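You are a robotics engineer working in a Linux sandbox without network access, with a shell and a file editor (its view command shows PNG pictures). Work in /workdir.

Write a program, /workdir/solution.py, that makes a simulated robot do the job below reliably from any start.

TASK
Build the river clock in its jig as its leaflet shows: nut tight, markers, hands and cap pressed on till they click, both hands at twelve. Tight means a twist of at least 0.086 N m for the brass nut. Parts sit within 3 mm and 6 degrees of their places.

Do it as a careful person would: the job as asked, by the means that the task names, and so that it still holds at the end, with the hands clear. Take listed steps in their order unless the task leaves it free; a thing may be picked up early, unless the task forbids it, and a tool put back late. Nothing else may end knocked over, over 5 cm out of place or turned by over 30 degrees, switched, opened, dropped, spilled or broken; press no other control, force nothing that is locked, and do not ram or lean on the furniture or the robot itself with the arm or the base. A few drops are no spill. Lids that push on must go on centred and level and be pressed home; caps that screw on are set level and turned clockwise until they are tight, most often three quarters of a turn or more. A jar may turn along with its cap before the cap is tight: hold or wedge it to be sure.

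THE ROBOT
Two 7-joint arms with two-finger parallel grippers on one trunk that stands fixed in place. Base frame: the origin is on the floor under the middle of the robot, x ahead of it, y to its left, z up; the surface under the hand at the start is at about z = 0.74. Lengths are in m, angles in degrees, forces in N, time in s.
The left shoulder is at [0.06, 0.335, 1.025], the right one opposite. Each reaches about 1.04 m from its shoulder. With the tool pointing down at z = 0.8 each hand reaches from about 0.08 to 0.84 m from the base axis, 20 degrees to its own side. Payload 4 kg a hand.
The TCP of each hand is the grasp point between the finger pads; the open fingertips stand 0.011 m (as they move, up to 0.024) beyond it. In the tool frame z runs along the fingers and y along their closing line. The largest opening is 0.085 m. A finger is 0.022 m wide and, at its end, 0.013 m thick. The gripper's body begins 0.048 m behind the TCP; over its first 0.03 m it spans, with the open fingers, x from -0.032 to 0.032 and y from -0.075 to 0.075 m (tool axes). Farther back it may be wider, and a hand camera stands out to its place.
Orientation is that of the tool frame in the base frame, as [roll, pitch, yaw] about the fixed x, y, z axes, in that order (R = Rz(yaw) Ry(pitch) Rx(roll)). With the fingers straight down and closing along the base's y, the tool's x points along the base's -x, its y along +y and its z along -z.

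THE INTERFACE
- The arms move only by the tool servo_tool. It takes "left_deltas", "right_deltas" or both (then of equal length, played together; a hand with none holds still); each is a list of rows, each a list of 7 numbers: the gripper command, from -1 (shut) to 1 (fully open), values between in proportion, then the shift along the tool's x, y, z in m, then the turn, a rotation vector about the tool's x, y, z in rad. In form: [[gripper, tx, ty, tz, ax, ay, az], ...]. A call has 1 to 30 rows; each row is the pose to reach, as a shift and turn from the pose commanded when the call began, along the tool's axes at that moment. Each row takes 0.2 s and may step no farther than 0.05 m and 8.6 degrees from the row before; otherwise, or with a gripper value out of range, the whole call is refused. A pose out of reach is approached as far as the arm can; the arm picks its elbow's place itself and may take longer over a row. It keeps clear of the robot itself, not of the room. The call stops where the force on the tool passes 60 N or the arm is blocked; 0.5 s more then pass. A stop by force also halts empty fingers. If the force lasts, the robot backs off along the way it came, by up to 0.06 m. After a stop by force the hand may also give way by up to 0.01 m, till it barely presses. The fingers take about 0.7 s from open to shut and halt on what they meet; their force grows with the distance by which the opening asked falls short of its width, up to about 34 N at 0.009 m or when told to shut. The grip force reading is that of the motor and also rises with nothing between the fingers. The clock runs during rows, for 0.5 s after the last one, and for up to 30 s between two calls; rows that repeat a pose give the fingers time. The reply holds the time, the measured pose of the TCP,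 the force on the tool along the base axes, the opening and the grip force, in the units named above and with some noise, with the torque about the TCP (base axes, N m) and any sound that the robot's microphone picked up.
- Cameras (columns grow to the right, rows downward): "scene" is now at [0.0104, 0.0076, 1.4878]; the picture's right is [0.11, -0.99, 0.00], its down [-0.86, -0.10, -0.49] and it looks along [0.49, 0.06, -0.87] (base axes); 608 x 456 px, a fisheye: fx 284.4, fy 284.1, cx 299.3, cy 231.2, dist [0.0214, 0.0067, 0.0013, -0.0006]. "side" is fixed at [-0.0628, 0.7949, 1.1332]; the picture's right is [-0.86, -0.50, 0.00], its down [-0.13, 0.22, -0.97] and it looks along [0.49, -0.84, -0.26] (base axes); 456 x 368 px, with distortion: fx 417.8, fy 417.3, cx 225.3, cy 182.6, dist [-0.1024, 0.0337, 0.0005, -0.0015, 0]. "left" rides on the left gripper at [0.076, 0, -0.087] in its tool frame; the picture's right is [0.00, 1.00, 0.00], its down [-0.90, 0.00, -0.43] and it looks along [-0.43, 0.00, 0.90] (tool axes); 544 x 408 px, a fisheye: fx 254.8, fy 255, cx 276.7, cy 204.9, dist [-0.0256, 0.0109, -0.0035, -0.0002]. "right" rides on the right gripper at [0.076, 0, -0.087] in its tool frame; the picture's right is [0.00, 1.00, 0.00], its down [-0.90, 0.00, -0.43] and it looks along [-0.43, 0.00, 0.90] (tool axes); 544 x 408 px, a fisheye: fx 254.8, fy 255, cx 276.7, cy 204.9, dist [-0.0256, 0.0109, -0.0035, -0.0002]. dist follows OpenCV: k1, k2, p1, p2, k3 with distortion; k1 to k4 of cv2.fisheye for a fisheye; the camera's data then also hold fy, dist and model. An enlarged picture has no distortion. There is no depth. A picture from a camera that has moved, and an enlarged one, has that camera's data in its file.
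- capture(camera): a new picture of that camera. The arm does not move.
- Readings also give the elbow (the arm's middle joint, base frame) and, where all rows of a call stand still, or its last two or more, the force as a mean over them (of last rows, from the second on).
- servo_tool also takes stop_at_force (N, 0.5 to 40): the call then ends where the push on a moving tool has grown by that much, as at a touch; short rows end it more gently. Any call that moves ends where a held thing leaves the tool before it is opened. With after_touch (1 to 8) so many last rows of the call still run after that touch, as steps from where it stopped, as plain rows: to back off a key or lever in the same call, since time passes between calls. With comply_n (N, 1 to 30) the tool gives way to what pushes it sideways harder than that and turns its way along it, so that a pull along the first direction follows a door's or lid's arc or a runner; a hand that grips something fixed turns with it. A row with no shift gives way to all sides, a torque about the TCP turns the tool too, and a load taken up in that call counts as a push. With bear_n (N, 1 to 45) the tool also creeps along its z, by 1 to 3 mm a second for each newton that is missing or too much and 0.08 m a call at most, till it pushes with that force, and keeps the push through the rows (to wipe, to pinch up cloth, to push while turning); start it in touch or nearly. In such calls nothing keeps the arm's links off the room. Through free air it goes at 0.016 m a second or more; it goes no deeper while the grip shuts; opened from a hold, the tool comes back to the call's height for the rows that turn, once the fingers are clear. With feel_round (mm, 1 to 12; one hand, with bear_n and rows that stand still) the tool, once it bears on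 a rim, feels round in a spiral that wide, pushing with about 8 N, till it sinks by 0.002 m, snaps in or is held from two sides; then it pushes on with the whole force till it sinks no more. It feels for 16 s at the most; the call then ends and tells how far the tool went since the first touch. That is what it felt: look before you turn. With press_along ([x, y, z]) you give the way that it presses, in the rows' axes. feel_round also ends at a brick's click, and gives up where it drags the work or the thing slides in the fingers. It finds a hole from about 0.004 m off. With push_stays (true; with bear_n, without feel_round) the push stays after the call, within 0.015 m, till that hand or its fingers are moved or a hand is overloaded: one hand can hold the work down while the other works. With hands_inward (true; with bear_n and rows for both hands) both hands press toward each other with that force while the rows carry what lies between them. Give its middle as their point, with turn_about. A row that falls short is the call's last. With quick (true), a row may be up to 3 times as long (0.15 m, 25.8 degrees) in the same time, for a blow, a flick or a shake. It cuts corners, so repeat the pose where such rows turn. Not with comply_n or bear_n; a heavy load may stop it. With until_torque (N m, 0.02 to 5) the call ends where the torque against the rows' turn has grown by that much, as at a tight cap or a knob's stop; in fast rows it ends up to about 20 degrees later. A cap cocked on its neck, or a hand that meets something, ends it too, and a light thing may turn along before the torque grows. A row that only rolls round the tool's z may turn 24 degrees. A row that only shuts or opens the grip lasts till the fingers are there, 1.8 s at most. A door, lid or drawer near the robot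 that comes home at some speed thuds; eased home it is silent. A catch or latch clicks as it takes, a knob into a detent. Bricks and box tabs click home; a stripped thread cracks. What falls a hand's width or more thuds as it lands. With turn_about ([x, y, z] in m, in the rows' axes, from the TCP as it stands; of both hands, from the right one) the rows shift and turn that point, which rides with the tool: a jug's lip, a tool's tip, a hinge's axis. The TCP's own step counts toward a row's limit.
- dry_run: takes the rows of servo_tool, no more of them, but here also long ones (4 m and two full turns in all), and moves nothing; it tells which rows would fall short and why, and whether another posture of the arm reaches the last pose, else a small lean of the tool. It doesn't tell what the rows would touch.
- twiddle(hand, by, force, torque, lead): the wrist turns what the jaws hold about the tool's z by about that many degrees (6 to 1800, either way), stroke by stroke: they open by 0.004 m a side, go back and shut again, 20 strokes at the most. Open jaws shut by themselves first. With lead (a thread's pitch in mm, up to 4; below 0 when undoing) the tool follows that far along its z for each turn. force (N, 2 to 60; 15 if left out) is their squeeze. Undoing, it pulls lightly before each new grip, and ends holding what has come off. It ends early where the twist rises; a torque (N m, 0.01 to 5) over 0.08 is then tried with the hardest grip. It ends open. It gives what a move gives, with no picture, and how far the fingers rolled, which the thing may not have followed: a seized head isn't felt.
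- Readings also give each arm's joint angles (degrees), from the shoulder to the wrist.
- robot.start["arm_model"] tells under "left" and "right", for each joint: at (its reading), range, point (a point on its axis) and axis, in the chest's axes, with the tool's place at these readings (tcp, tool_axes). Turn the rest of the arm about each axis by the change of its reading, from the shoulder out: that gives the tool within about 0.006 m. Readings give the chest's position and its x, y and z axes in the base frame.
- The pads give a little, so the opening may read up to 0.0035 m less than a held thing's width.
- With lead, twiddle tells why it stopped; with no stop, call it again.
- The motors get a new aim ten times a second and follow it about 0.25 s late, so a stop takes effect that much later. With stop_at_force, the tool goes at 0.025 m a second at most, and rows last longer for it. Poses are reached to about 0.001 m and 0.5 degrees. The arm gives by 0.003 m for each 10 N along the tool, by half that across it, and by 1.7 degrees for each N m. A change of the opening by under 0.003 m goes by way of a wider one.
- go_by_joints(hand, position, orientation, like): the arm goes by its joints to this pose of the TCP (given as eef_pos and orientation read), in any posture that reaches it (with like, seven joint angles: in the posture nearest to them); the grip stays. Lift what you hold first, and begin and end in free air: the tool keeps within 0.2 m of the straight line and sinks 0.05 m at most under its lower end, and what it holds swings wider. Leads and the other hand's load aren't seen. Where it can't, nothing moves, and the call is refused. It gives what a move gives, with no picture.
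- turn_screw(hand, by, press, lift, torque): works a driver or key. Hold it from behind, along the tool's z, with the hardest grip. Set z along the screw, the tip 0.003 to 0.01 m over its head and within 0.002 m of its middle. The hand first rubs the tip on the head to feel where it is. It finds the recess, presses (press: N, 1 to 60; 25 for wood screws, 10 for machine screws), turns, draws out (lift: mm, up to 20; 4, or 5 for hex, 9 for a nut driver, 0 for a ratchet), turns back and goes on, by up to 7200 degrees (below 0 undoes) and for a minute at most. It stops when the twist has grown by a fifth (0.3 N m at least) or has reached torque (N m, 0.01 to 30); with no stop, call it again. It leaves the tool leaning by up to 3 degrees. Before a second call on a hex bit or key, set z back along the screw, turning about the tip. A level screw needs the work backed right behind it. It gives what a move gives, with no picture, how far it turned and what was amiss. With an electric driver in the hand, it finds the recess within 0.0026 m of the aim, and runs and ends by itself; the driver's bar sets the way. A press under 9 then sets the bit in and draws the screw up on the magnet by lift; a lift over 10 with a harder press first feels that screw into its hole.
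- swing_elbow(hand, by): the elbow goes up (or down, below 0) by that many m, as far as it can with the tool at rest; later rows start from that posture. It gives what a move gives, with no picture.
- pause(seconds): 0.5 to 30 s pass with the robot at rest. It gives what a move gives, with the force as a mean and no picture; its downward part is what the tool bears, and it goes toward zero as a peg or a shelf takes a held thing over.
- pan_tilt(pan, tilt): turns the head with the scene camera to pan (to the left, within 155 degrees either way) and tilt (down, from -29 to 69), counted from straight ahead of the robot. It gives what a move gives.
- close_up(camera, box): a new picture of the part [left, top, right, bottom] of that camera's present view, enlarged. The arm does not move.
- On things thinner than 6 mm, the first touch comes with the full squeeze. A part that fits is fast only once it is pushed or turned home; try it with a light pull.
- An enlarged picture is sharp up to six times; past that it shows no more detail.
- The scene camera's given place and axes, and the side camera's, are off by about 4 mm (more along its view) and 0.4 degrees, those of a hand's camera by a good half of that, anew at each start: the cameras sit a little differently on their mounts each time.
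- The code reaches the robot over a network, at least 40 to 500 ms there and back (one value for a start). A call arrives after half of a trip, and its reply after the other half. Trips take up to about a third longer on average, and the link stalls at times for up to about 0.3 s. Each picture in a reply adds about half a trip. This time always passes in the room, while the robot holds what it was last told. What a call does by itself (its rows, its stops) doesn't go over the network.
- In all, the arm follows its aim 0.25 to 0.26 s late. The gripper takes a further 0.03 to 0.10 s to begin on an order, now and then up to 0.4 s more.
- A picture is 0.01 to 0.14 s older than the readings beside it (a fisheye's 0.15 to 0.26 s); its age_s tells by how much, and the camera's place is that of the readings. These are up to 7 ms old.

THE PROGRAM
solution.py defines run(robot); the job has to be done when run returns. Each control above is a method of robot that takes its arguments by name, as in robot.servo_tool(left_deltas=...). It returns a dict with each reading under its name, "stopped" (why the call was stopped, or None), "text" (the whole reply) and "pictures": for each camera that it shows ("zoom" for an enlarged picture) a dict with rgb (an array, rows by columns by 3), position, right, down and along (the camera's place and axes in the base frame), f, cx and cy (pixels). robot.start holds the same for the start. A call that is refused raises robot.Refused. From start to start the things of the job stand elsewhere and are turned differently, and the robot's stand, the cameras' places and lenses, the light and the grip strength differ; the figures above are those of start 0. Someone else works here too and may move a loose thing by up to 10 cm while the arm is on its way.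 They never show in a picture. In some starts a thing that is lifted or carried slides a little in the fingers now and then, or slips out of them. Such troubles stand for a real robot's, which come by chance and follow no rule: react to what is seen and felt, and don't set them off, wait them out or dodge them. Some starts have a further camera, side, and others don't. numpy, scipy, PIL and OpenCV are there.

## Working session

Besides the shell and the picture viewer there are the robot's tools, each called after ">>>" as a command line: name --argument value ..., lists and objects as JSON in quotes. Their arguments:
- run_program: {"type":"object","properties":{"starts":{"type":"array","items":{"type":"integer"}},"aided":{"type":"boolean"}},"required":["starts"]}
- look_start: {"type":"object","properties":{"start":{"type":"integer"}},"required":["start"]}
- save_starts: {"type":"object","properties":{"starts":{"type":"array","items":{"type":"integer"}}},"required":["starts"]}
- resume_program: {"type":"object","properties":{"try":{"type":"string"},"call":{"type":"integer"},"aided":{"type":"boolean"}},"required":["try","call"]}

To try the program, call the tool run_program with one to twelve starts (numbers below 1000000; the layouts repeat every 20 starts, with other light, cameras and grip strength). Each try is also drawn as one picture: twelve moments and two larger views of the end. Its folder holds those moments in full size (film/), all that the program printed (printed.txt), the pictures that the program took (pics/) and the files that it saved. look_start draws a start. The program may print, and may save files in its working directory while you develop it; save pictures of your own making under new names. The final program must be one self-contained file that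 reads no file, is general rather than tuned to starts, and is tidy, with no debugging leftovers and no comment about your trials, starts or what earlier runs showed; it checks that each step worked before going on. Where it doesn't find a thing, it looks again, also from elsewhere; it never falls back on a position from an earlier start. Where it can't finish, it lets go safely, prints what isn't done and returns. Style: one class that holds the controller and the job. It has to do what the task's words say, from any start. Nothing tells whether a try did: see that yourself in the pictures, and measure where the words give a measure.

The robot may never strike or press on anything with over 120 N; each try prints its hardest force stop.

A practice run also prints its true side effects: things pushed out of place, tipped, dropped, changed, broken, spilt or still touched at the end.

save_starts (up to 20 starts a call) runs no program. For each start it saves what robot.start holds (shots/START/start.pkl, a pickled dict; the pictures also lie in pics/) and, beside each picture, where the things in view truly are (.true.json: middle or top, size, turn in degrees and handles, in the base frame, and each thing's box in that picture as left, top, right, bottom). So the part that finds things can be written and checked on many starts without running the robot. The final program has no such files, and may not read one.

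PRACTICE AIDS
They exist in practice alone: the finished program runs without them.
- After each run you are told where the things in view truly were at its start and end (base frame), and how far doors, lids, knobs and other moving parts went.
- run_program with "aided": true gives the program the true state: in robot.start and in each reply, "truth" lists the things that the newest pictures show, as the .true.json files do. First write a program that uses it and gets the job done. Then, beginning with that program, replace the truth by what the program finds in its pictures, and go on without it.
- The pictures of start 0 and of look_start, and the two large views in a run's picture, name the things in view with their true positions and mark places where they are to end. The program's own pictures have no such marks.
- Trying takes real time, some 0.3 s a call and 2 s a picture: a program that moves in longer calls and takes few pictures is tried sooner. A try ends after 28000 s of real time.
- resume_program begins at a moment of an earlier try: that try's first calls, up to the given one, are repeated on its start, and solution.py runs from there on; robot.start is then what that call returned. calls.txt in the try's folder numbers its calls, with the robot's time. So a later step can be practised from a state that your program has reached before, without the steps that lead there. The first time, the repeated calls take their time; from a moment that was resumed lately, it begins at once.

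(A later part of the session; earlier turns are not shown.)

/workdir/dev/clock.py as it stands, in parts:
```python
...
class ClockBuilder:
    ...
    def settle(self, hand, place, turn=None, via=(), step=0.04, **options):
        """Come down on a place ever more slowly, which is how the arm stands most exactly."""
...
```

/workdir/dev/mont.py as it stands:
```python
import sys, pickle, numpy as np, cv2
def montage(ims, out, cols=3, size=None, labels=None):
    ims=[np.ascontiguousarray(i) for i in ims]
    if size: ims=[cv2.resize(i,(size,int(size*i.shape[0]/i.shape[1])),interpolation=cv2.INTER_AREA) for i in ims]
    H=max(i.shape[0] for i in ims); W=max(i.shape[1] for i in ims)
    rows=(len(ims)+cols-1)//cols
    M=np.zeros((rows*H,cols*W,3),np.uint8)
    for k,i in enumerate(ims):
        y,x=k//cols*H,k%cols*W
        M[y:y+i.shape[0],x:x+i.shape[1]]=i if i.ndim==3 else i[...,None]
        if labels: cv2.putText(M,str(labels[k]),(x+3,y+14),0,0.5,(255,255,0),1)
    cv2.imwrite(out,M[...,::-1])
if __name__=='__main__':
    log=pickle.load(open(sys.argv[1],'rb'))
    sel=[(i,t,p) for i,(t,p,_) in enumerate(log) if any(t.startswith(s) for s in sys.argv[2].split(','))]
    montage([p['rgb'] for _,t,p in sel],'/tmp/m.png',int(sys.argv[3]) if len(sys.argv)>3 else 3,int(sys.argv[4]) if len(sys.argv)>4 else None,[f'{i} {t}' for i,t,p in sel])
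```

```bash
cd /workdir; cat > dev/tr.sh <<'E'
#!/bin/bash
# tr.sh run first_step last_step [width]
sed -n "/== step $2 /,/== step $3 /p" /workdir/runs/$1/trace.txt | sed 's/_c<//; s/stopped in row/row/; s/(right hand)://; s/the right tool went since the first touch/went/; s/ 180.0,/ 180,/; s/RuntimeError//' | grep -v -E "CHANGES|park|^[0-9]+ t[0-9.]+ (rise|anchor|lean)[ <]|settle[<a-z_]* r \[[-0-9. ]* 9[0-9][0-9]\.[0-9]\]" | cut -c1-${4:-150}
E
dev/tr.sh 046_start15 6 7 135| sed -n '12,100p'; echo; dev/tr.sh 046_start13 6 7 135 | grep -E "grip|shift|bear|!!|TUMB|see<grasp"
```

```text
153 t277.6 settle r [514.2 -59.0 847.8] 180.1,0.0,89.9 F[-0.2 -0.4 -0.5] op29.7
156 t280.9 grip r [515.3 -57.3 867.6] 180.1,0.0,89.9 F[-0.2 -0.4 -0.5] op0.0
!!  steel washer ('forced drop')
159 t285.9 settle r [465.2 69.4 888.4] 179.9,0.0,89.9 F[0.1 0.2 0.7] op43.5
    FIT#41 see<see_seated score 0.10 at [465.1 70.4 826.0] yaw 90.0 d [0.7 0.0 0.0] 0.0
    TUMBLED#0 STEEL ev 104 score 0.30 guess [517.6 -74.0 747.0] at [521.8 -72.4 742.6] yaw 124 tilt 6 TRUE [522.0 -73.0 741.0] -100.0 0
    PLAN cost 6 yaw 79 lean -0 later 4 tips [521.8 -72.4 740.0] plain True ground 0.740
171 t306.4 settle r [522.1 -72.3 795.0] 180,-0.1,79.2 F[0.2 1.0 0.2] op34.4
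    FIT#42 see<grasp score 0.59 at [522.0 -73.0 740.0] yaw 79.0 d [0.1 -0.5 0.0] 0.0
173 t309.3 settle r [522.0 -73.5 763.6] 180,-0.1,79.1 F[-1.1 0.3 1.1] op34.0 row 6  touch
175 t312.1 settle r [522.7 -68.5 769.7] 179.9,-10.1,79.0 F[-0.2 -0.1 0.2] op34.3
176 t315.7 bear r [522.8 -68.7 765.3] 179.9,-10.1,79.0 F[-1.0 -1.2 8.8] op34.7
178 t317.3 shift r [523.3 -68.9 764.1] 179.9,-10.1,79.0 F[-1.2 -0.5 4.7] op34.3
179 t318.5 grip r [522.9 -66.6 765.6] 180,-10.1,79.1 F[-1.1 1.2 6.3] op22.6
!!  steel washer ('the right arm: row 3  the held thing left the tool; the commanded pose is now the measured one')
    DROP at [522.0 -67.5 915.0]
186 t327.8 grip r [520.2 -67.3 936.4] 179.8,0.1,79.1 F[0.8 0.9 -0.2] op0.0
!!  steel washer ('forced drop')
187 t330.4 settle r [464.3 70.4 888.9] 180.1,0.1,90.0 F[-0.2 0.2 -0.9] op43.3
    FIT#43 see<see_seated score 0.04 at [466.7 70.3 826.0] yaw 90.0 d [2.2 -0.1 0.0] 0.0
    TUMBLED#1 STEEL ev 168 score 0.49 guess [522.7 -75.0 747.0] at [525.6 -73.0 741.0] yaw 4 tilt -6 TRUE [527.0 -73.0 741.0] -93.0 0
    PLAN cost 0 yaw 94 lean -0 later 0 tips [525.6 -73.0 740.0] plain True ground 0.740
199 t350.1 settle r [526.2 -71.8 795.6] 179.9,0.1,94.1 F[-0.4 0.4 0.1] op34.5
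    FIT#44 see<grasp score 0.56 at [526.6 -74.0 740.0] yaw 94.0 d [0.9 -1.0 0.0] 0.0
201 t353.1 settle r [525.1 -74.8 762.4] 179.9,0.1,94.1 F[-0.1 0.0 1.0] op35.0 row 6  touch
203 t355.9 settle r [526.7 -69.3 770.8] 180.2,-10.0,94.1 F[0.2 0.2 -0.4] op34.5
204 t359.5 bear r [527.4 -70.2 763.8] 180.1,-9.9,94.1 F[-2.0 -0.9 8.6] op34.7
206 t361.1 shift r [527.1 -70.3 763.9] 180.1,-10.0,94.1 F[0.1 -0.3 6.0] op34.7
207 t363.2 grip r [527.1 -70.0 765.1] 180.3,-9.9,93.7 F[-1.3 -1.1 10.9] op20.6
!!  steel washer ('the right arm: row 4  the held thing left the tool; the commanded pose is now the measured one')
212 t371.6 settle r [490.3 47.5 868.0] 180.1,-0.1,124.1 F[0.5 -0.5 0.3] op16.1
!!  steel washer ('it slipped out of the fingers')
215 t376.8 settle r [464.1 68.9 888.4] 180,0.1,90.1 F[0.0 -0.2 0.4] op42.5
    FIT#45 see<see_seated score 0.09 at [465.0 68.9 826.0] yaw 90.0 d [0.6 -1.4 0.0] 0.0
    TUMBLED#2 STEEL ev 160 score 0.47 guess [518.6 -74.5 747.0] at [522.9 -73.8 742.2] yaw 233 tilt 12 TRUE [522.0 -73.0 741.0] -97.0 0
    PLAN cost 9 yaw 113 lean -0 later -6 tips [522.9 -73.8 740.0] plain True ground 0.740
227 t397.7 settle r [522.1 -75.1 795.6] 180,0.0,112.9 F[0.4 -0.4 0.3] op33.8
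    FIT#46 see<grasp score 0.55 at [522.9 -73.7 740.0] yaw 113.0 d [-0.2 -0.1 0.0] 0.0
229 t400.5 settle r [523.6 -74.6 763.6] 179.9,-0.1,112.9 F[0.0 0.8 -0.6] op33.8 row 6  touch
231 t403.4 settle r [520.6 -70.3 769.9] 180,-10.2,113.3 F[0.1 -0.1 0.2] op33.8
232 t406.9 bear r [522.3 -69.1 765.0] 179.8,-9.9,113.3 F[-1.3 -1.2 9.4] op34.5
234 t408.5 shift r [521.9 -70.2 764.7] 179.8,-10.0,113.2 F[-1.0 -0.4 2.2] op33.8
235 t410.0 grip r [521.9 -69.9 765.5] 179.9,-10.0,113.1 F[0.1 -0.3 5.7] op21.2
238 t417.2 settle r [465.6 75.8 890.2] 179.7,-10.0,90.2 F[0.0 -0.8 -0.9] op21.2
    FIT#47 see<straighten score 0.38 at [465.3 69.6 864.7] yaw 90.2 d [-0.5 -2.3 0.0] 0.0
240 t419.0 lower r [464.9 77.0 882.9] 179.6,-10.0,90.2 F[-0.1 0.2 -0.2] op21.2
241 t422.6 bear r [465.3 76.2 862.9] 179.7,-10.0,90.2 F[-0.4 -0.4 -0.3] op21.2
243 t426.9 bear r [465.8 75.8 850.6] 179.7,-10.0,90.2 F[-0.2 -1.2 3.7] op21.2
245 t428.7 grip r [465.6 75.6 850.2] 179.8,-9.9,90.2 F[-0.6 0.8 1.6] op28.6
248 t432.7 settle r [464.1 70.1 888.1] 179.7,-10.0,90.2 F[-1.1 -0.2 -0.4] op43.1
    FIT#48 see<see_seated score 0.49 at [464.8 70.4 826.0] yaw 90.0 d [0.4 0.0 0.0] 0.0
== step 7 nut after call 249

    FIT#47 see<grasp score 0.59 at [527.7 -99.2 756.0] yaw 120.0 d [2.2 0.8 0.0] 0.0
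195 t372.4 grip r [527.7 -98.8 775.0] 180,0.1,120.0 F[0.0 0.2 -0.3] op21.0
201 t382.7 grip r [467.0 70.7 903.9] 179.9,0.0,89.8 F[0.0 0.9 -0.9] op0.1
!!  steel washer ('forced drop')
    TUMBLED#1 STEEL ev 120 score 0.35 guess [475.1 39.9 830.0] at [478.8 42.5 827.2] yaw 86 tilt 6 TRUE [478.0 41.0 827.0] -112.0 0
    FIT#49 see<grasp score 0.61 at [477.9 42.6 826.0] yaw 161.0 d [-0.9 0.2 0.0] 0.0
219 t415.4 bear r [474.3 45.3 855.4] 179.4,-10.0,160.9 F[1.9 -0.4 7.2] op34.5
221 t417.1 shift r [474.3 43.9 855.6] 179.5,-9.9,160.8 F[3.4 -1.7 5.0] op34.3
222 t418.2 grip r [474.4 44.0 852.6] 179.8,-9.9,161.2 F[1.4 -0.3 2.6] op15.6
223 t419.2 grip r [474.6 42.5 851.7] 179.9,-9.9,161.2 F[1.6 -0.5 0.1] op34.2
!!  steel washer ('the fingers missed it')
    TUMBLED#2 STEEL ev 97 score 0.29 guess [478.8 42.5 827.2] at [476.6 43.4 828.4] yaw 173 tilt 6 TRUE [477.0 42.0 827.0] -112.0 0
    FIT#50 see<grasp score 0.58 at [477.6 42.5 826.0] yaw 83.0 d [0.9 -0.8 0.0] 0.0
236 t442.9 bear r [477.8 47.3 850.3] 180,-9.9,83.0 F[-2.5 -1.4 7.3] op35.2
238 t444.6 shift r [477.8 47.3 850.3] 180,-10.0,83.0 F[-1.2 0.6 4.7] op34.4
239 t445.9 grip r [478.0 47.8 852.1] 179.9,-10.2,83.1 F[-3.9 -0.8 7.9] op20.8
247 t456.1 grip r [465.7 73.8 902.7] 180.2,-9.9,90.0 F[0.2 -0.1 -0.3] op0.0
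!!  steel washer ('forced drop')
    TUMBLED#3 STEEL ev 14 score 0.05 guess [467.2 61.7 830.0] at [463.7 73.3 832.9] yaw 109 tilt 36 TRUE [464.0 71.0 827.0] -114.0 0
    TUMBLED#4 STEEL ev 126 score 0.37 guess [467.2 77.0 830.0] at [465.2 72.3 827.9] yaw 0 tilt 6 TRUE [464.0 71.0 827.0] -114.0 0
!!  steel washer ("it doesn't sit on the shaft")
    TUMBLED#5 STEEL ev 125 score 0.37 guess [465.2 72.3 827.9] at [464.4 72.7 828.5] yaw 323 tilt 6 TRUE [464.0 71.0 827.0] -114.0 0
    FIT#54 see<grasp score 0.42 at [464.0 71.1 826.0] yaw 53.0 d [-0.3 -1.7 0.0] 0.0
278 t510.2 bear r [466.7 75.1 849.6] 180,-9.9,53.0 F[-1.7 -2.4 8.9] op34.3
280 t511.9 shift r [466.7 75.2 849.6] 180,-9.8,53.0 F[-1.9 -2.4 6.2] op34.3
281 t513.7 grip r [467.0 74.8 850.7] 179.9,-10.3,53.0 F[-0.5 0.1 6.2] op21.2
287 t524.4 bear r [466.2 74.6 863.4] 180,-10.0,89.9 F[-0.1 -0.4 0.2] op21.2
289 t529.0 bear r [466.4 75.1 862.4] 180,-10.0,89.9 F[-0.3 -1.0 1.5] op21.2
291 t534.4 bear r [465.9 76.2 852.0] 180,-10.0,89.8 F[-0.1 0.0 0.5] op21.2 went: [-0.0006, 0.0011, -0.0103] row 15  it sank and bears a
293 t536.3 grip r [465.7 75.8 851.6] 180,-10.1,89.7 F[-0.1 0.0 -0.8] op28.6
```

```bash
cd /workdir; dev/tr.sh 046_start13 6 7 135 | grep -E "see_seated"; grep "== step" runs/046_start16/trace.txt | tr '\n' ';'; echo; dev/tr.sh 046_start16 6 9 145 | grep -v "grip r.*op0\.[01]" | cut -c1-145 | head -84
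```

```text
    FIT#48 see<see_seated score 0.10 at [464.8 64.7 826.0] yaw 90.0 d [-2.0 -5.9 0.0] 0.0
    FIT#52 see<see_seated score 0.47 at [464.2 71.5 826.0] yaw 90.0 d [-2.6 0.8 0.0] 0.0
    FIT#53 see<see_seated score 0.41 at [463.6 72.4 826.0] yaw 90.0 d [-3.2 1.8 0.0] 0.0
    FIT#56 see<see_seated score 0.46 at [466.7 69.5 826.0] yaw 90.0 d [-0.1 -1.1 0.0] 0.0
== step 0 finding the jig after call 0;== step 1 movement after call 14;== step 2 movement check after call 49;== step 3 dial after call 60;== step 4 dial check after call 95;== step 5 hour hand after call 107;== step 6 minute hand after call 151;== step 7 cap after call 232;== step 8 hand check after call 346;== step 9 clearing the right hand after call 363;== step 10 clearing the left hand after call 366;
== step 6 minute hand after call 151
154 t314.6 settle r [542.8 -268.4 809.1] 180,0.0,1.3 F[0.1 0.2 -0.5] op24.5
    FIT#44 see<grasp score 0.66 at [543.7 -264.8 756.0] yaw 5.2 d [1.6 3.3 0.0] 3.8
156 t317.6 settle r [543.8 -264.5 781.5] 179.9,0.0,5.0 F[0.9 -0.4 0.1] op24.5
157 t318.8 grip r [543.8 -264.5 781.8] 179.9,0.0,5.0 F[-0.7 0.3 0.2] op13.6
160 t325.6 settle r [495.6 -49.7 892.0] 179.9,0.0,1.0 F[0.4 -0.6 0.7] op13.6
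    DROP at [470.3 52.3 890.8]
161 t328.2 settle r [466.9 68.5 889.8] 179.9,0.1,1.1 F[0.1 0.7 0.1] op20.9
!!  minute hand ('forced drop')
    TUMBLED#1 MINUTE ev 307 score 0.65 guess [490.7 38.0 830.0] at [493.7 40.3 826.4] yaw 0 tilt 0
    PLAN cost 35 yaw 0 lean -0 later 0 tips [471.3 40.3 826.0] plain True ground 0.826
173 t357.2 settle r [469.9 40.2 881.9] 180.1,-0.1,0.0 F[-0.1 0.3 0.5] op24.7
    FIT#45 see<grasp score 0.66 at [471.7 39.9 826.0] yaw -0.4 d [0.5 -0.5 0.0] -0.4
175 t360.1 settle r [470.7 40.1 865.4] 180.2,0.0,-0.5 F[0.6 -0.7 0.0] op24.7 row 4  touch
!!  minute hand ('the fingers met something on their way down')
    TUMBLED#2 MINUTE ev 331 score 0.69 guess [493.7 40.3 826.4] at [493.6 39.6 828.0] yaw 0 tilt 0
    PLAN cost 40 yaw 180 lean -0 later 0 tips [471.2 39.6 826.0] plain True ground 0.826
183 t384.4 settle r [471.2 41.2 896.0] 179.8,0.0,-0.2 F[0.7 -0.5 0.3] op25.0
184 t386.0 settle r [471.7 40.6 880.8] 179.9,0.0,-0.2 F[0.5 1.0 0.5] op25.0
    FIT#46 see<grasp score 0.66 at [471.8 40.5 826.0] yaw -0.6 d [0.6 0.9 0.0] -0.6
186 t388.9 settle r [471.6 39.8 864.8] 180.1,-0.1,-0.6 F[-0.3 -1.1 1.9] op25.0 row 4  touch
!!  minute hand ('the fingers met something on their way down')
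    TUMBLED#3 MINUTE ev 328 score 0.68 guess [493.6 39.6 828.0] at [494.0 39.7 828.5] yaw 0 tilt 0
    PLAN cost 84 yaw 30 lean -0 later 0 tips [465.6 36.2 826.0] plain False ground 0.826
194 t410.8 pick_up r [465.1 35.9 862.4] 179.9,0.2,30.2 F[0.4 -0.5 -0.3] op24.8
195 t413.3 pick_up r [467.0 35.3 849.4] 179.9,0.2,30.2 F[-0.6 1.1 0.3] op24.8 row 8  touch
196 t414.6 grip r [467.0 35.5 849.8] 179.9,0.1,30.2 F[-0.1 0.5 1.6] op12.2
198 t417.2 shift r [467.0 36.1 851.5] 179.9,0.1,30.2 F[0.6 0.9 0.1] op12.2
199 t419.0 comes_loose r [466.9 36.1 851.4] 179.9,0.1,30.2 F[0.7 0.6 -0.7] op12.2
200 t421.1 pick_up r [464.9 36.7 921.1] 179.9,0.1,30.2 F[0.3 0.5 -0.7] op12.2
201 t426.3 settle r [400.9 -223.9 796.3] 180.1,0.3,124.0 F[-0.5 -0.3 -0.3] op12.2
202 t429.0 shift r [401.4 -222.0 786.9] 180.1,0.2,124.0 F[0.0 -0.2 1.5] op12.2 row 9  touch
203 t430.2 grip r [402.0 -224.4 786.9] 180.1,0.2,124.0 F[0.4 0.0 1.4] op22.5
204 t432.6 shift r [400.8 -222.4 831.9] 180,0.2,124.0 F[0.1 -0.2 -1.4] op22.7
    TUMBLED#4 MINUTE ev 294 score 0.61 guess [385.0 -199.3 761.0] at [395.3 -195.1 752.2] yaw 96 tilt 6
    PLAN cost 40 yaw 96 lean -0 later 6 tips [397.6 -217.2 754.0] plain True ground 0.754
211 t452.7 settle r [398.3 -220.3 808.1] 180.1,0.1,96.1 F[0.2 0.0 0.2] op24.9
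    FIT#47 see<grasp score 0.67 at [397.4 -216.2 754.0] yaw 97.2 d [-0.3 1.3 0.0] 1.2
213 t455.5 settle r [397.5 -215.3 786.8] 179.9,0.0,97.2 F[-0.1 0.1 1.5] op24.9 row 5  touch
!!  minute hand ('the fingers met something on their way down')
    TUMBLED#5 MINUTE ev 301 score 0.62 guess [395.3 -195.1 752.2] at [394.8 -194.3 755.0] yaw 96 tilt 0
    PLAN cost 65 yaw -84 lean -0 later 0 tips [397.1 -216.5 754.0] plain True ground 0.754
220 t474.4 settle r [396.1 -215.4 810.2] 180.1,0.2,96.0 F[0.0 0.9 0.9] op24.6
    FIT#48 see<grasp score 0.65 at [396.6 -216.1 754.0] yaw 96.9 d [-0.5 0.5 0.0] 0.9
222 t477.2 settle r [397.3 -215.7 786.6] 180,0.2,97.0 F[0.2 0.6 1.0] op24.6 row 5  touch
!!  minute hand ('the fingers met something on their way down')
    TUMBLED#6 MINUTE ev 299 score 0.61 guess [394.8 -194.3 755.0] at [394.7 -193.6 757.2] yaw 96 tilt 0
    PLAN cost 100 yaw 96 lean -0 later 0 tips [397.0 -215.9 754.0] plain True ground 0.754
229 t496.5 settle r [396.5 -216.4 848.1] 180.2,0.1,95.8 F[0.2 0.0 -1.3] op24.7
230 t499.7 pick_up r [396.9 -215.2 790.9] 180.2,0.1,95.8 F[0.3 0.1 0.0] op24.7
231 t501.3 pick_up r [398.1 -216.4 786.4] 180.2,0.1,95.8 F[0.2 -0.2 0.7] op24.7 row 4  touch
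232 t503.5 pick_up r [395.1 -215.5 849.3] 180.1,0.0,95.8 F[1.3 0.4 0.4] op24.7
!!  minute hand ('the fingers met something on their way down')
== step 7 cap after call 232
235 t509.7 settle r [531.9 -147.1 811.7] 180.3,0.0,120.0 F[-0.5 -0.6 -0.4] op23.6
    FIT#49 see<grasp score 0.53 at [530.3 -144.6 756.0] yaw 120.0 d [-1.2 1.9 0.0] 0.0
237 t512.6 settle r [529.8 -145.4 780.9] 180.3,0.0,120.0 F[-0.1 0.1 -0.4] op23.6
238 t513.8 grip r [530.1 -145.2 781.3] 180.3,0.0,120.0 F[0.7 0.0 0.2] op12.2
    DROP at [505.7 -62.5 890.3]
241 t519.8 settle r [488.8 -7.4 890.1] 179.9,0.0,89.9 F[-0.5 -1.2 0.7] op19.9
!!  cap ('forced drop')
    TUMBLED#7 CAP ev 50 score 0.39 guess [459.9 -33.0 747.0] at [461.9 -32.2 745.3] yaw 322 tilt 84
    PLAN cost 110 yaw -38 lean -40 later 44 tips [465.1 -34.7 747.1] plain False ground 0.740
253 t545.3 travel r [514.8 -74.0 914.7] 180.1,0.2,-38.0 F[-0.6 0.4 0.1] op24.1
257 t551.4 settle r [512.9 -73.7 819.2] 180.2,39.8,-37.7 F[-0.1 0.2 -1.2] op24.1
258 t554.6 pick_up r [482.2 -47.8 775.8] 180.2,40.0,-37.7 F[1.1 0.2 -0.5] op24.1
259 t556.8 pick_up r [479.7 -45.7 769.5] 180.2,40.0,-37.7 F[-0.1 -0.5 0.2] op24.1 row 7  touch
261 t559.2 grip r [479.8 -45.7 769.6] 180.2,39.9,-37.8 F[0.4 0.0 0.3] op23.8
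262 t561.4 pick_up r [512.8 -71.5 819.0] 180.2,39.9,-37.8 F[0.7 0.0 0.0] op23.8
!!  cap ('the fingers missed it')
    TUMBLED#8 CAP ev 50 score 0.39 guess [461.9 -32.2 745.3] at [461.9 -31.9 744.6] yaw 322 tilt 84
    PLAN cost 117 yaw 127 lean 50 later -20 tips [462.6 -33.1 748.4] plain False ground 0.740
273 t584.1 travel r [504.6 -89.0 914.7] 179.9,0.2,127.0 F[-0.3 0.4 0.3] op24.1
279 t593.7 settle r [504.1 -91.2 808.6] 180,-49.9,126.9 F[-0.2 -0.6 0.3] op24.1
280 t597.0 pick_up r [479.0 -55.9 773.8] 180.1,-49.8,127.0 F[-0.1 -0.2 0.2] op24.1
281 t599.5 pick_up r [473.6 -47.2 764.1] 180.1,-49.8,127.0 F[0.5 -0.7 1.3] op24.1 row 8  touch
283 t602.1 grip r [473.6 -47.3 764.1] 180.1,-49.8,127.0 F[1.2 0.3 0.4] op23.9
284 t604.5 pick_up r [505.3 -93.6 808.8] 180,-49.8,127.0 F[0.9 -0.2 -0.3] op23.9
!!  cap ('the fingers missed it')
    TUMBLED#9 CAP ev 54 score 0.42 guess [461.9 -31.9 744.6] at [454.2 -23.6 747.4] yaw 49 tilt 84
    PLAN cost 174 yaw 94 lean 50 later 0 tips [453.3 -20.1 748.4] plain False ground 0.740
295 t630.0 travel r [457.8 -92.3 912.8] 180.4,0.0,93.9 F[0.5 0.5 -0.6] op24.2
301 t638.5 settle r [458.6 -91.9 810.0] 180.1,-49.8,94.0 F[0.6 0.3 -0.2] op24.2 ELBOW [0.3743, -0.3744, 1.3029]
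302 t641.7 pick_up r [455.8 -48.8 772.2] 180.1,-49.8,94.1 F[1.0 0.4 -0.1] op24.2
```

```bash
cd /workdir; cat dev/cases.py | head -30; dev/tr.sh 046_start17 3 4 145 | grep -E "DROP|TUMB|PLAN|FIT|!!|grip|comes" | head -24;  dev/tr.sh 046_start17 7 8 145 | grep -E "DROP|TUMB|PLAN|FIT|!!|grip|comes|touch" | head -24
```

```text
"""cases.py RUNGLOB [from] [to] [refit]: montage of the tumbled fits"""
import sys,pickle,glob,time,cv2,numpy as np
sys.path.insert(0,'/workdir/dev')
import clock; from clock import *
from mont import montage
def unpack(v): return SimpleNamespace(**{**v,'rgb':cv2.imdecode(v['rgb'],1)})
def load(pat):
    out=[]
    for d in sorted(glob.glob(f'/workdir/runs/{pat}')):
        for i,c in enumerate(pickle.load(open(d+'/dev.pkl','rb')).get('cases',[])): out.append({**c,'id':f"{d.split('/')[-1].replace('_start',':')}#{i}"})
    return out
def tiles(views,part,f,size=190):
    ims=[]
    for v in views:
        hs=[cv2.convexHull(project(v,tumbled(f.yaw,f.tilt).apply(s)+f.middle))[:,0] for s in solids(part)]; uv=np.concatenate(hs).repeat(2,0)
        c=project(v,f.middle); r=v.f*(0.022+part.middle[0])/np.linalg.norm(v.origin-f.middle); k=size/2/r
        A=np.array([[k,0,size/2-k*c[0]],[0,k,size/2-k*c[1]]]); im=cv2.warpAffine(v.rgb,A,(size,size),flags=cv2.INTER_AREA)
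        for p in (uv@A[:,:2].T+A[:,2])[::2]: cv2.circle(im,tuple(np.round(p*16).astype(int)),10,(255,0,255),-1,cv2.LINE_AA,4)
        ims.append(im)
    return np.concatenate(ims,1)
if __name__=='__main__':
    a=sys.argv[1:]+[None]*3; cs=load(a[0])[int(a[1] or 0):int(a[2] or 999)]; ims=[];labs=[]
    for c in cs:
        part=getattr(clock,c['part']); views=[unpack(v) for v in c['views']]
        f=fit_tumbled(views,part,c['colours'].astype(float),c['guess'],[(getattr(clock,n),q) for n,q in c['known']]) if a[3] else SimpleNamespace(**c['found'])
        t=c['truth'][0] if c['truth'] else None
        ims.append(tiles(views,part,f)); labs.append(f"{c['id'].split(':')[1]} {c['part'][:3]} s{f.score:.2f} e{f.evidence:.0f} t{f.tilt:.0f}"+(f"/{t['tilt']} d{np.linalg.norm(f.middle-t['centre'])*1000:.0f}" if t else ''))
    montage(ims,'/tmp/m.png',4,None,labs)
    FIT#17 see<grasp score 0.44 at [622.0 -71.3 756.0] yaw 120.0 d [1.0 1.2 0.0] 0.0
60 t104.8 grip r [622.9 -72.1 773.7] 180,-0.3,119.9 F[0.0 0.5 0.4] op27.6
    FIT#18 see<straighten score 0.41 at [466.0 66.6 866.1] yaw 90.1 d [0.1 -0.8 0.0] 0.0
    DROP at [465.5 68.0 874.7]
68 t118.7 grip r [466.7 68.4 895.3] 180,0.0,90.0 F[-0.3 0.3 1.0] op0.3
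!!  rubber washer ('forced drop')
    FIT#19 see<see_seated score 0.08 at [465.7 70.9 805.0] yaw 90.0 d [0.0 1.9 0.0] 0.0
    TUMBLED#0 RUBBER ev 242 score 0.55 guess [460.2 64.5 832.0] at [466.3 69.0 834.0] yaw 293 tilt 18 TRUE [466.0 69.0 834.0] -116.0 25
    PLAN cost 2 yaw 23 lean -0 later -0 tips [466.3 69.0 827.2] plain True ground 0.805
84 t149.2 grip r [465.6 68.6 851.9] 179.9,0.0,23.2 F[-0.5 0.5 -0.6] op27.3
87 t153.4 comes_loose r [465.5 67.4 854.0] 179.9,0.0,23.2 F[0.4 1.4 0.0] op27.3
91 t163.5 grip r [405.6 283.0 763.8] 180,0.0,60.2 F[0.5 -0.8 -0.3] op38.2
    TUMBLED#1 RUBBER ev 275 score 0.60 guess [405.6 284.5 747.0] at [404.5 283.9 740.4] yaw 0 tilt 6 TRUE [403.0 284.0 741.0] -82.0 0
    PLAN cost 16 yaw 90 lean 10 later 10 tips [404.5 291.2 741.9] plain False ground 0.740
107 t195.1 grip r [403.5 288.3 764.7] 180,-10.2,90.2 F[-0.5 0.0 4.0] op27.0
110 t199.0 comes_loose r [404.2 287.9 766.1] 179.9,-10.1,90.2 F[-0.8 0.0 0.7] op27.0
119 t216.0 grip r [406.9 289.4 765.2] 180,-9.6,60.2 F[-0.1 0.3 0.4] op37.3
    TUMBLED#2 RUBBER ev 284 score 0.62 guess [405.6 284.5 747.0] at [404.9 284.7 741.0] yaw -8 tilt 0 TRUE [405.0 285.0 741.0] -107.0 0
    PLAN cost 16 yaw 97 lean 10 later 10 tips [404.1 291.6 741.9] plain False ground 0.740
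136 t249.0 grip r [404.2 288.9 765.3] 179.8,-10.2,97.3 F[-0.5 -0.1 6.2] op25.9
139 t252.9 comes_loose r [404.3 288.4 769.7] 179.9,-10.2,97.1 F[0.4 -0.2 0.1] op25.9
148 t270.3 grip r [407.4 289.3 763.8] 180.1,-9.9,60.0 F[0.7 -0.6 -0.3] op35.8
    TUMBLED#3 RUBBER ev 291 score 0.64 guess [405.6 284.5 747.0] at [406.0 285.1 739.4] yaw 0 tilt 6 TRUE [405.0 285.0 741.0] -144.0 0
    PLAN cost 16 yaw 90 lean 10 later 10 tips [406.0 292.4 741.9] plain False ground 0.740
    FIT#38 see<grasp score 0.43 at [617.4 -125.2 756.0] yaw 120.0 d [-0.6 2.3 0.0] 0.0
706 t1340.4 grip r [618.0 -125.5 778.4] 180,0.1,119.9 F[-0.4 0.6 -0.9] op18.8
    DROP at [584.8 -83.1 793.6]
712 t1348.2 grip r [551.7 -40.8 812.8] 180,0.1,130.2 F[-1.0 -0.2 0.5] op0.0
!!  nut ('forced drop')
    TUMBLED#20 NUT ev 141 score 0.51 guess [598.7 -102.1 752.0] at [598.4 -102.0 751.4] yaw 139 tilt 6
    PLAN cost 38 yaw 199 lean -0 later 3 tips [591.8 -104.2 748.0] plain False ground 0.748
726 t1384.0 pick_up r [591.4 -103.5 778.8] 180.1,0.2,-160.9 F[-1.1 0.6 0.3] op29.9 row 6  touch
!!  nut ('the fingers met something on their way down')
    TUMBLED#21 NUT ev 140 score 0.51 guess [598.4 -102.0 751.4] at [598.8 -100.5 752.3] yaw 124 tilt 6
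    PLAN cost 38 yaw -41 lean 40 later 34 tips [604.0 -105.0 755.1] plain False ground 0.748
742 t1420.4 grip r [591.0 -95.9 773.8] 180.2,-40.0,-41.1 F[-1.1 0.5 4.4] op18.8
745 t1424.5 comes_loose r [589.7 -95.3 775.6] 180.1,-40.0,-41.1 F[0.3 -0.4 0.2] op18.8
757 t1447.2 shift r [502.3 32.9 852.3] 179.7,-34.2,124.2 F[0.0 -0.2 -0.2] op18.8 row 14  touch
758 t1448.3 grip r [502.4 33.0 852.5] 179.7,-34.2,124.2 F[0.2 -0.8 -0.5] op28.9
    TUMBLED#22 NUT ev 112 score 0.40 guess [497.4 37.9 833.0] at [499.9 35.4 828.7] yaw 8 tilt -6
    PLAN cost 0 yaw 98 lean -0 later 0 tips [499.9 35.4 826.0] plain True ground 0.826
    FIT#39 see<grasp score 0.44 at [498.8 35.0 826.0] yaw 98.0 d [-1.4 -0.5 0.0] 0.0
773 t1475.4 settle r [499.3 34.6 849.6] 179.9,-0.1,98.2 F[-0.6 -1.3 0.2] op29.9 row 6  touch
774 t1476.5 grip r [497.4 34.4 850.3] 180,-0.1,98.2 F[-1.2 -0.6 1.5] op18.3
    FIT#40 see<straighten score 0.42 at [467.7 69.2 866.2] yaw 130.0 d [0.2 -0.2 0.0] 0.0
788 t1507.7 grip r [464.1 69.2 856.6] 179.9,0.0,-10.2 F[-0.2 0.2 -1.1] op26.7
!!  nut KeyError('enough')
```

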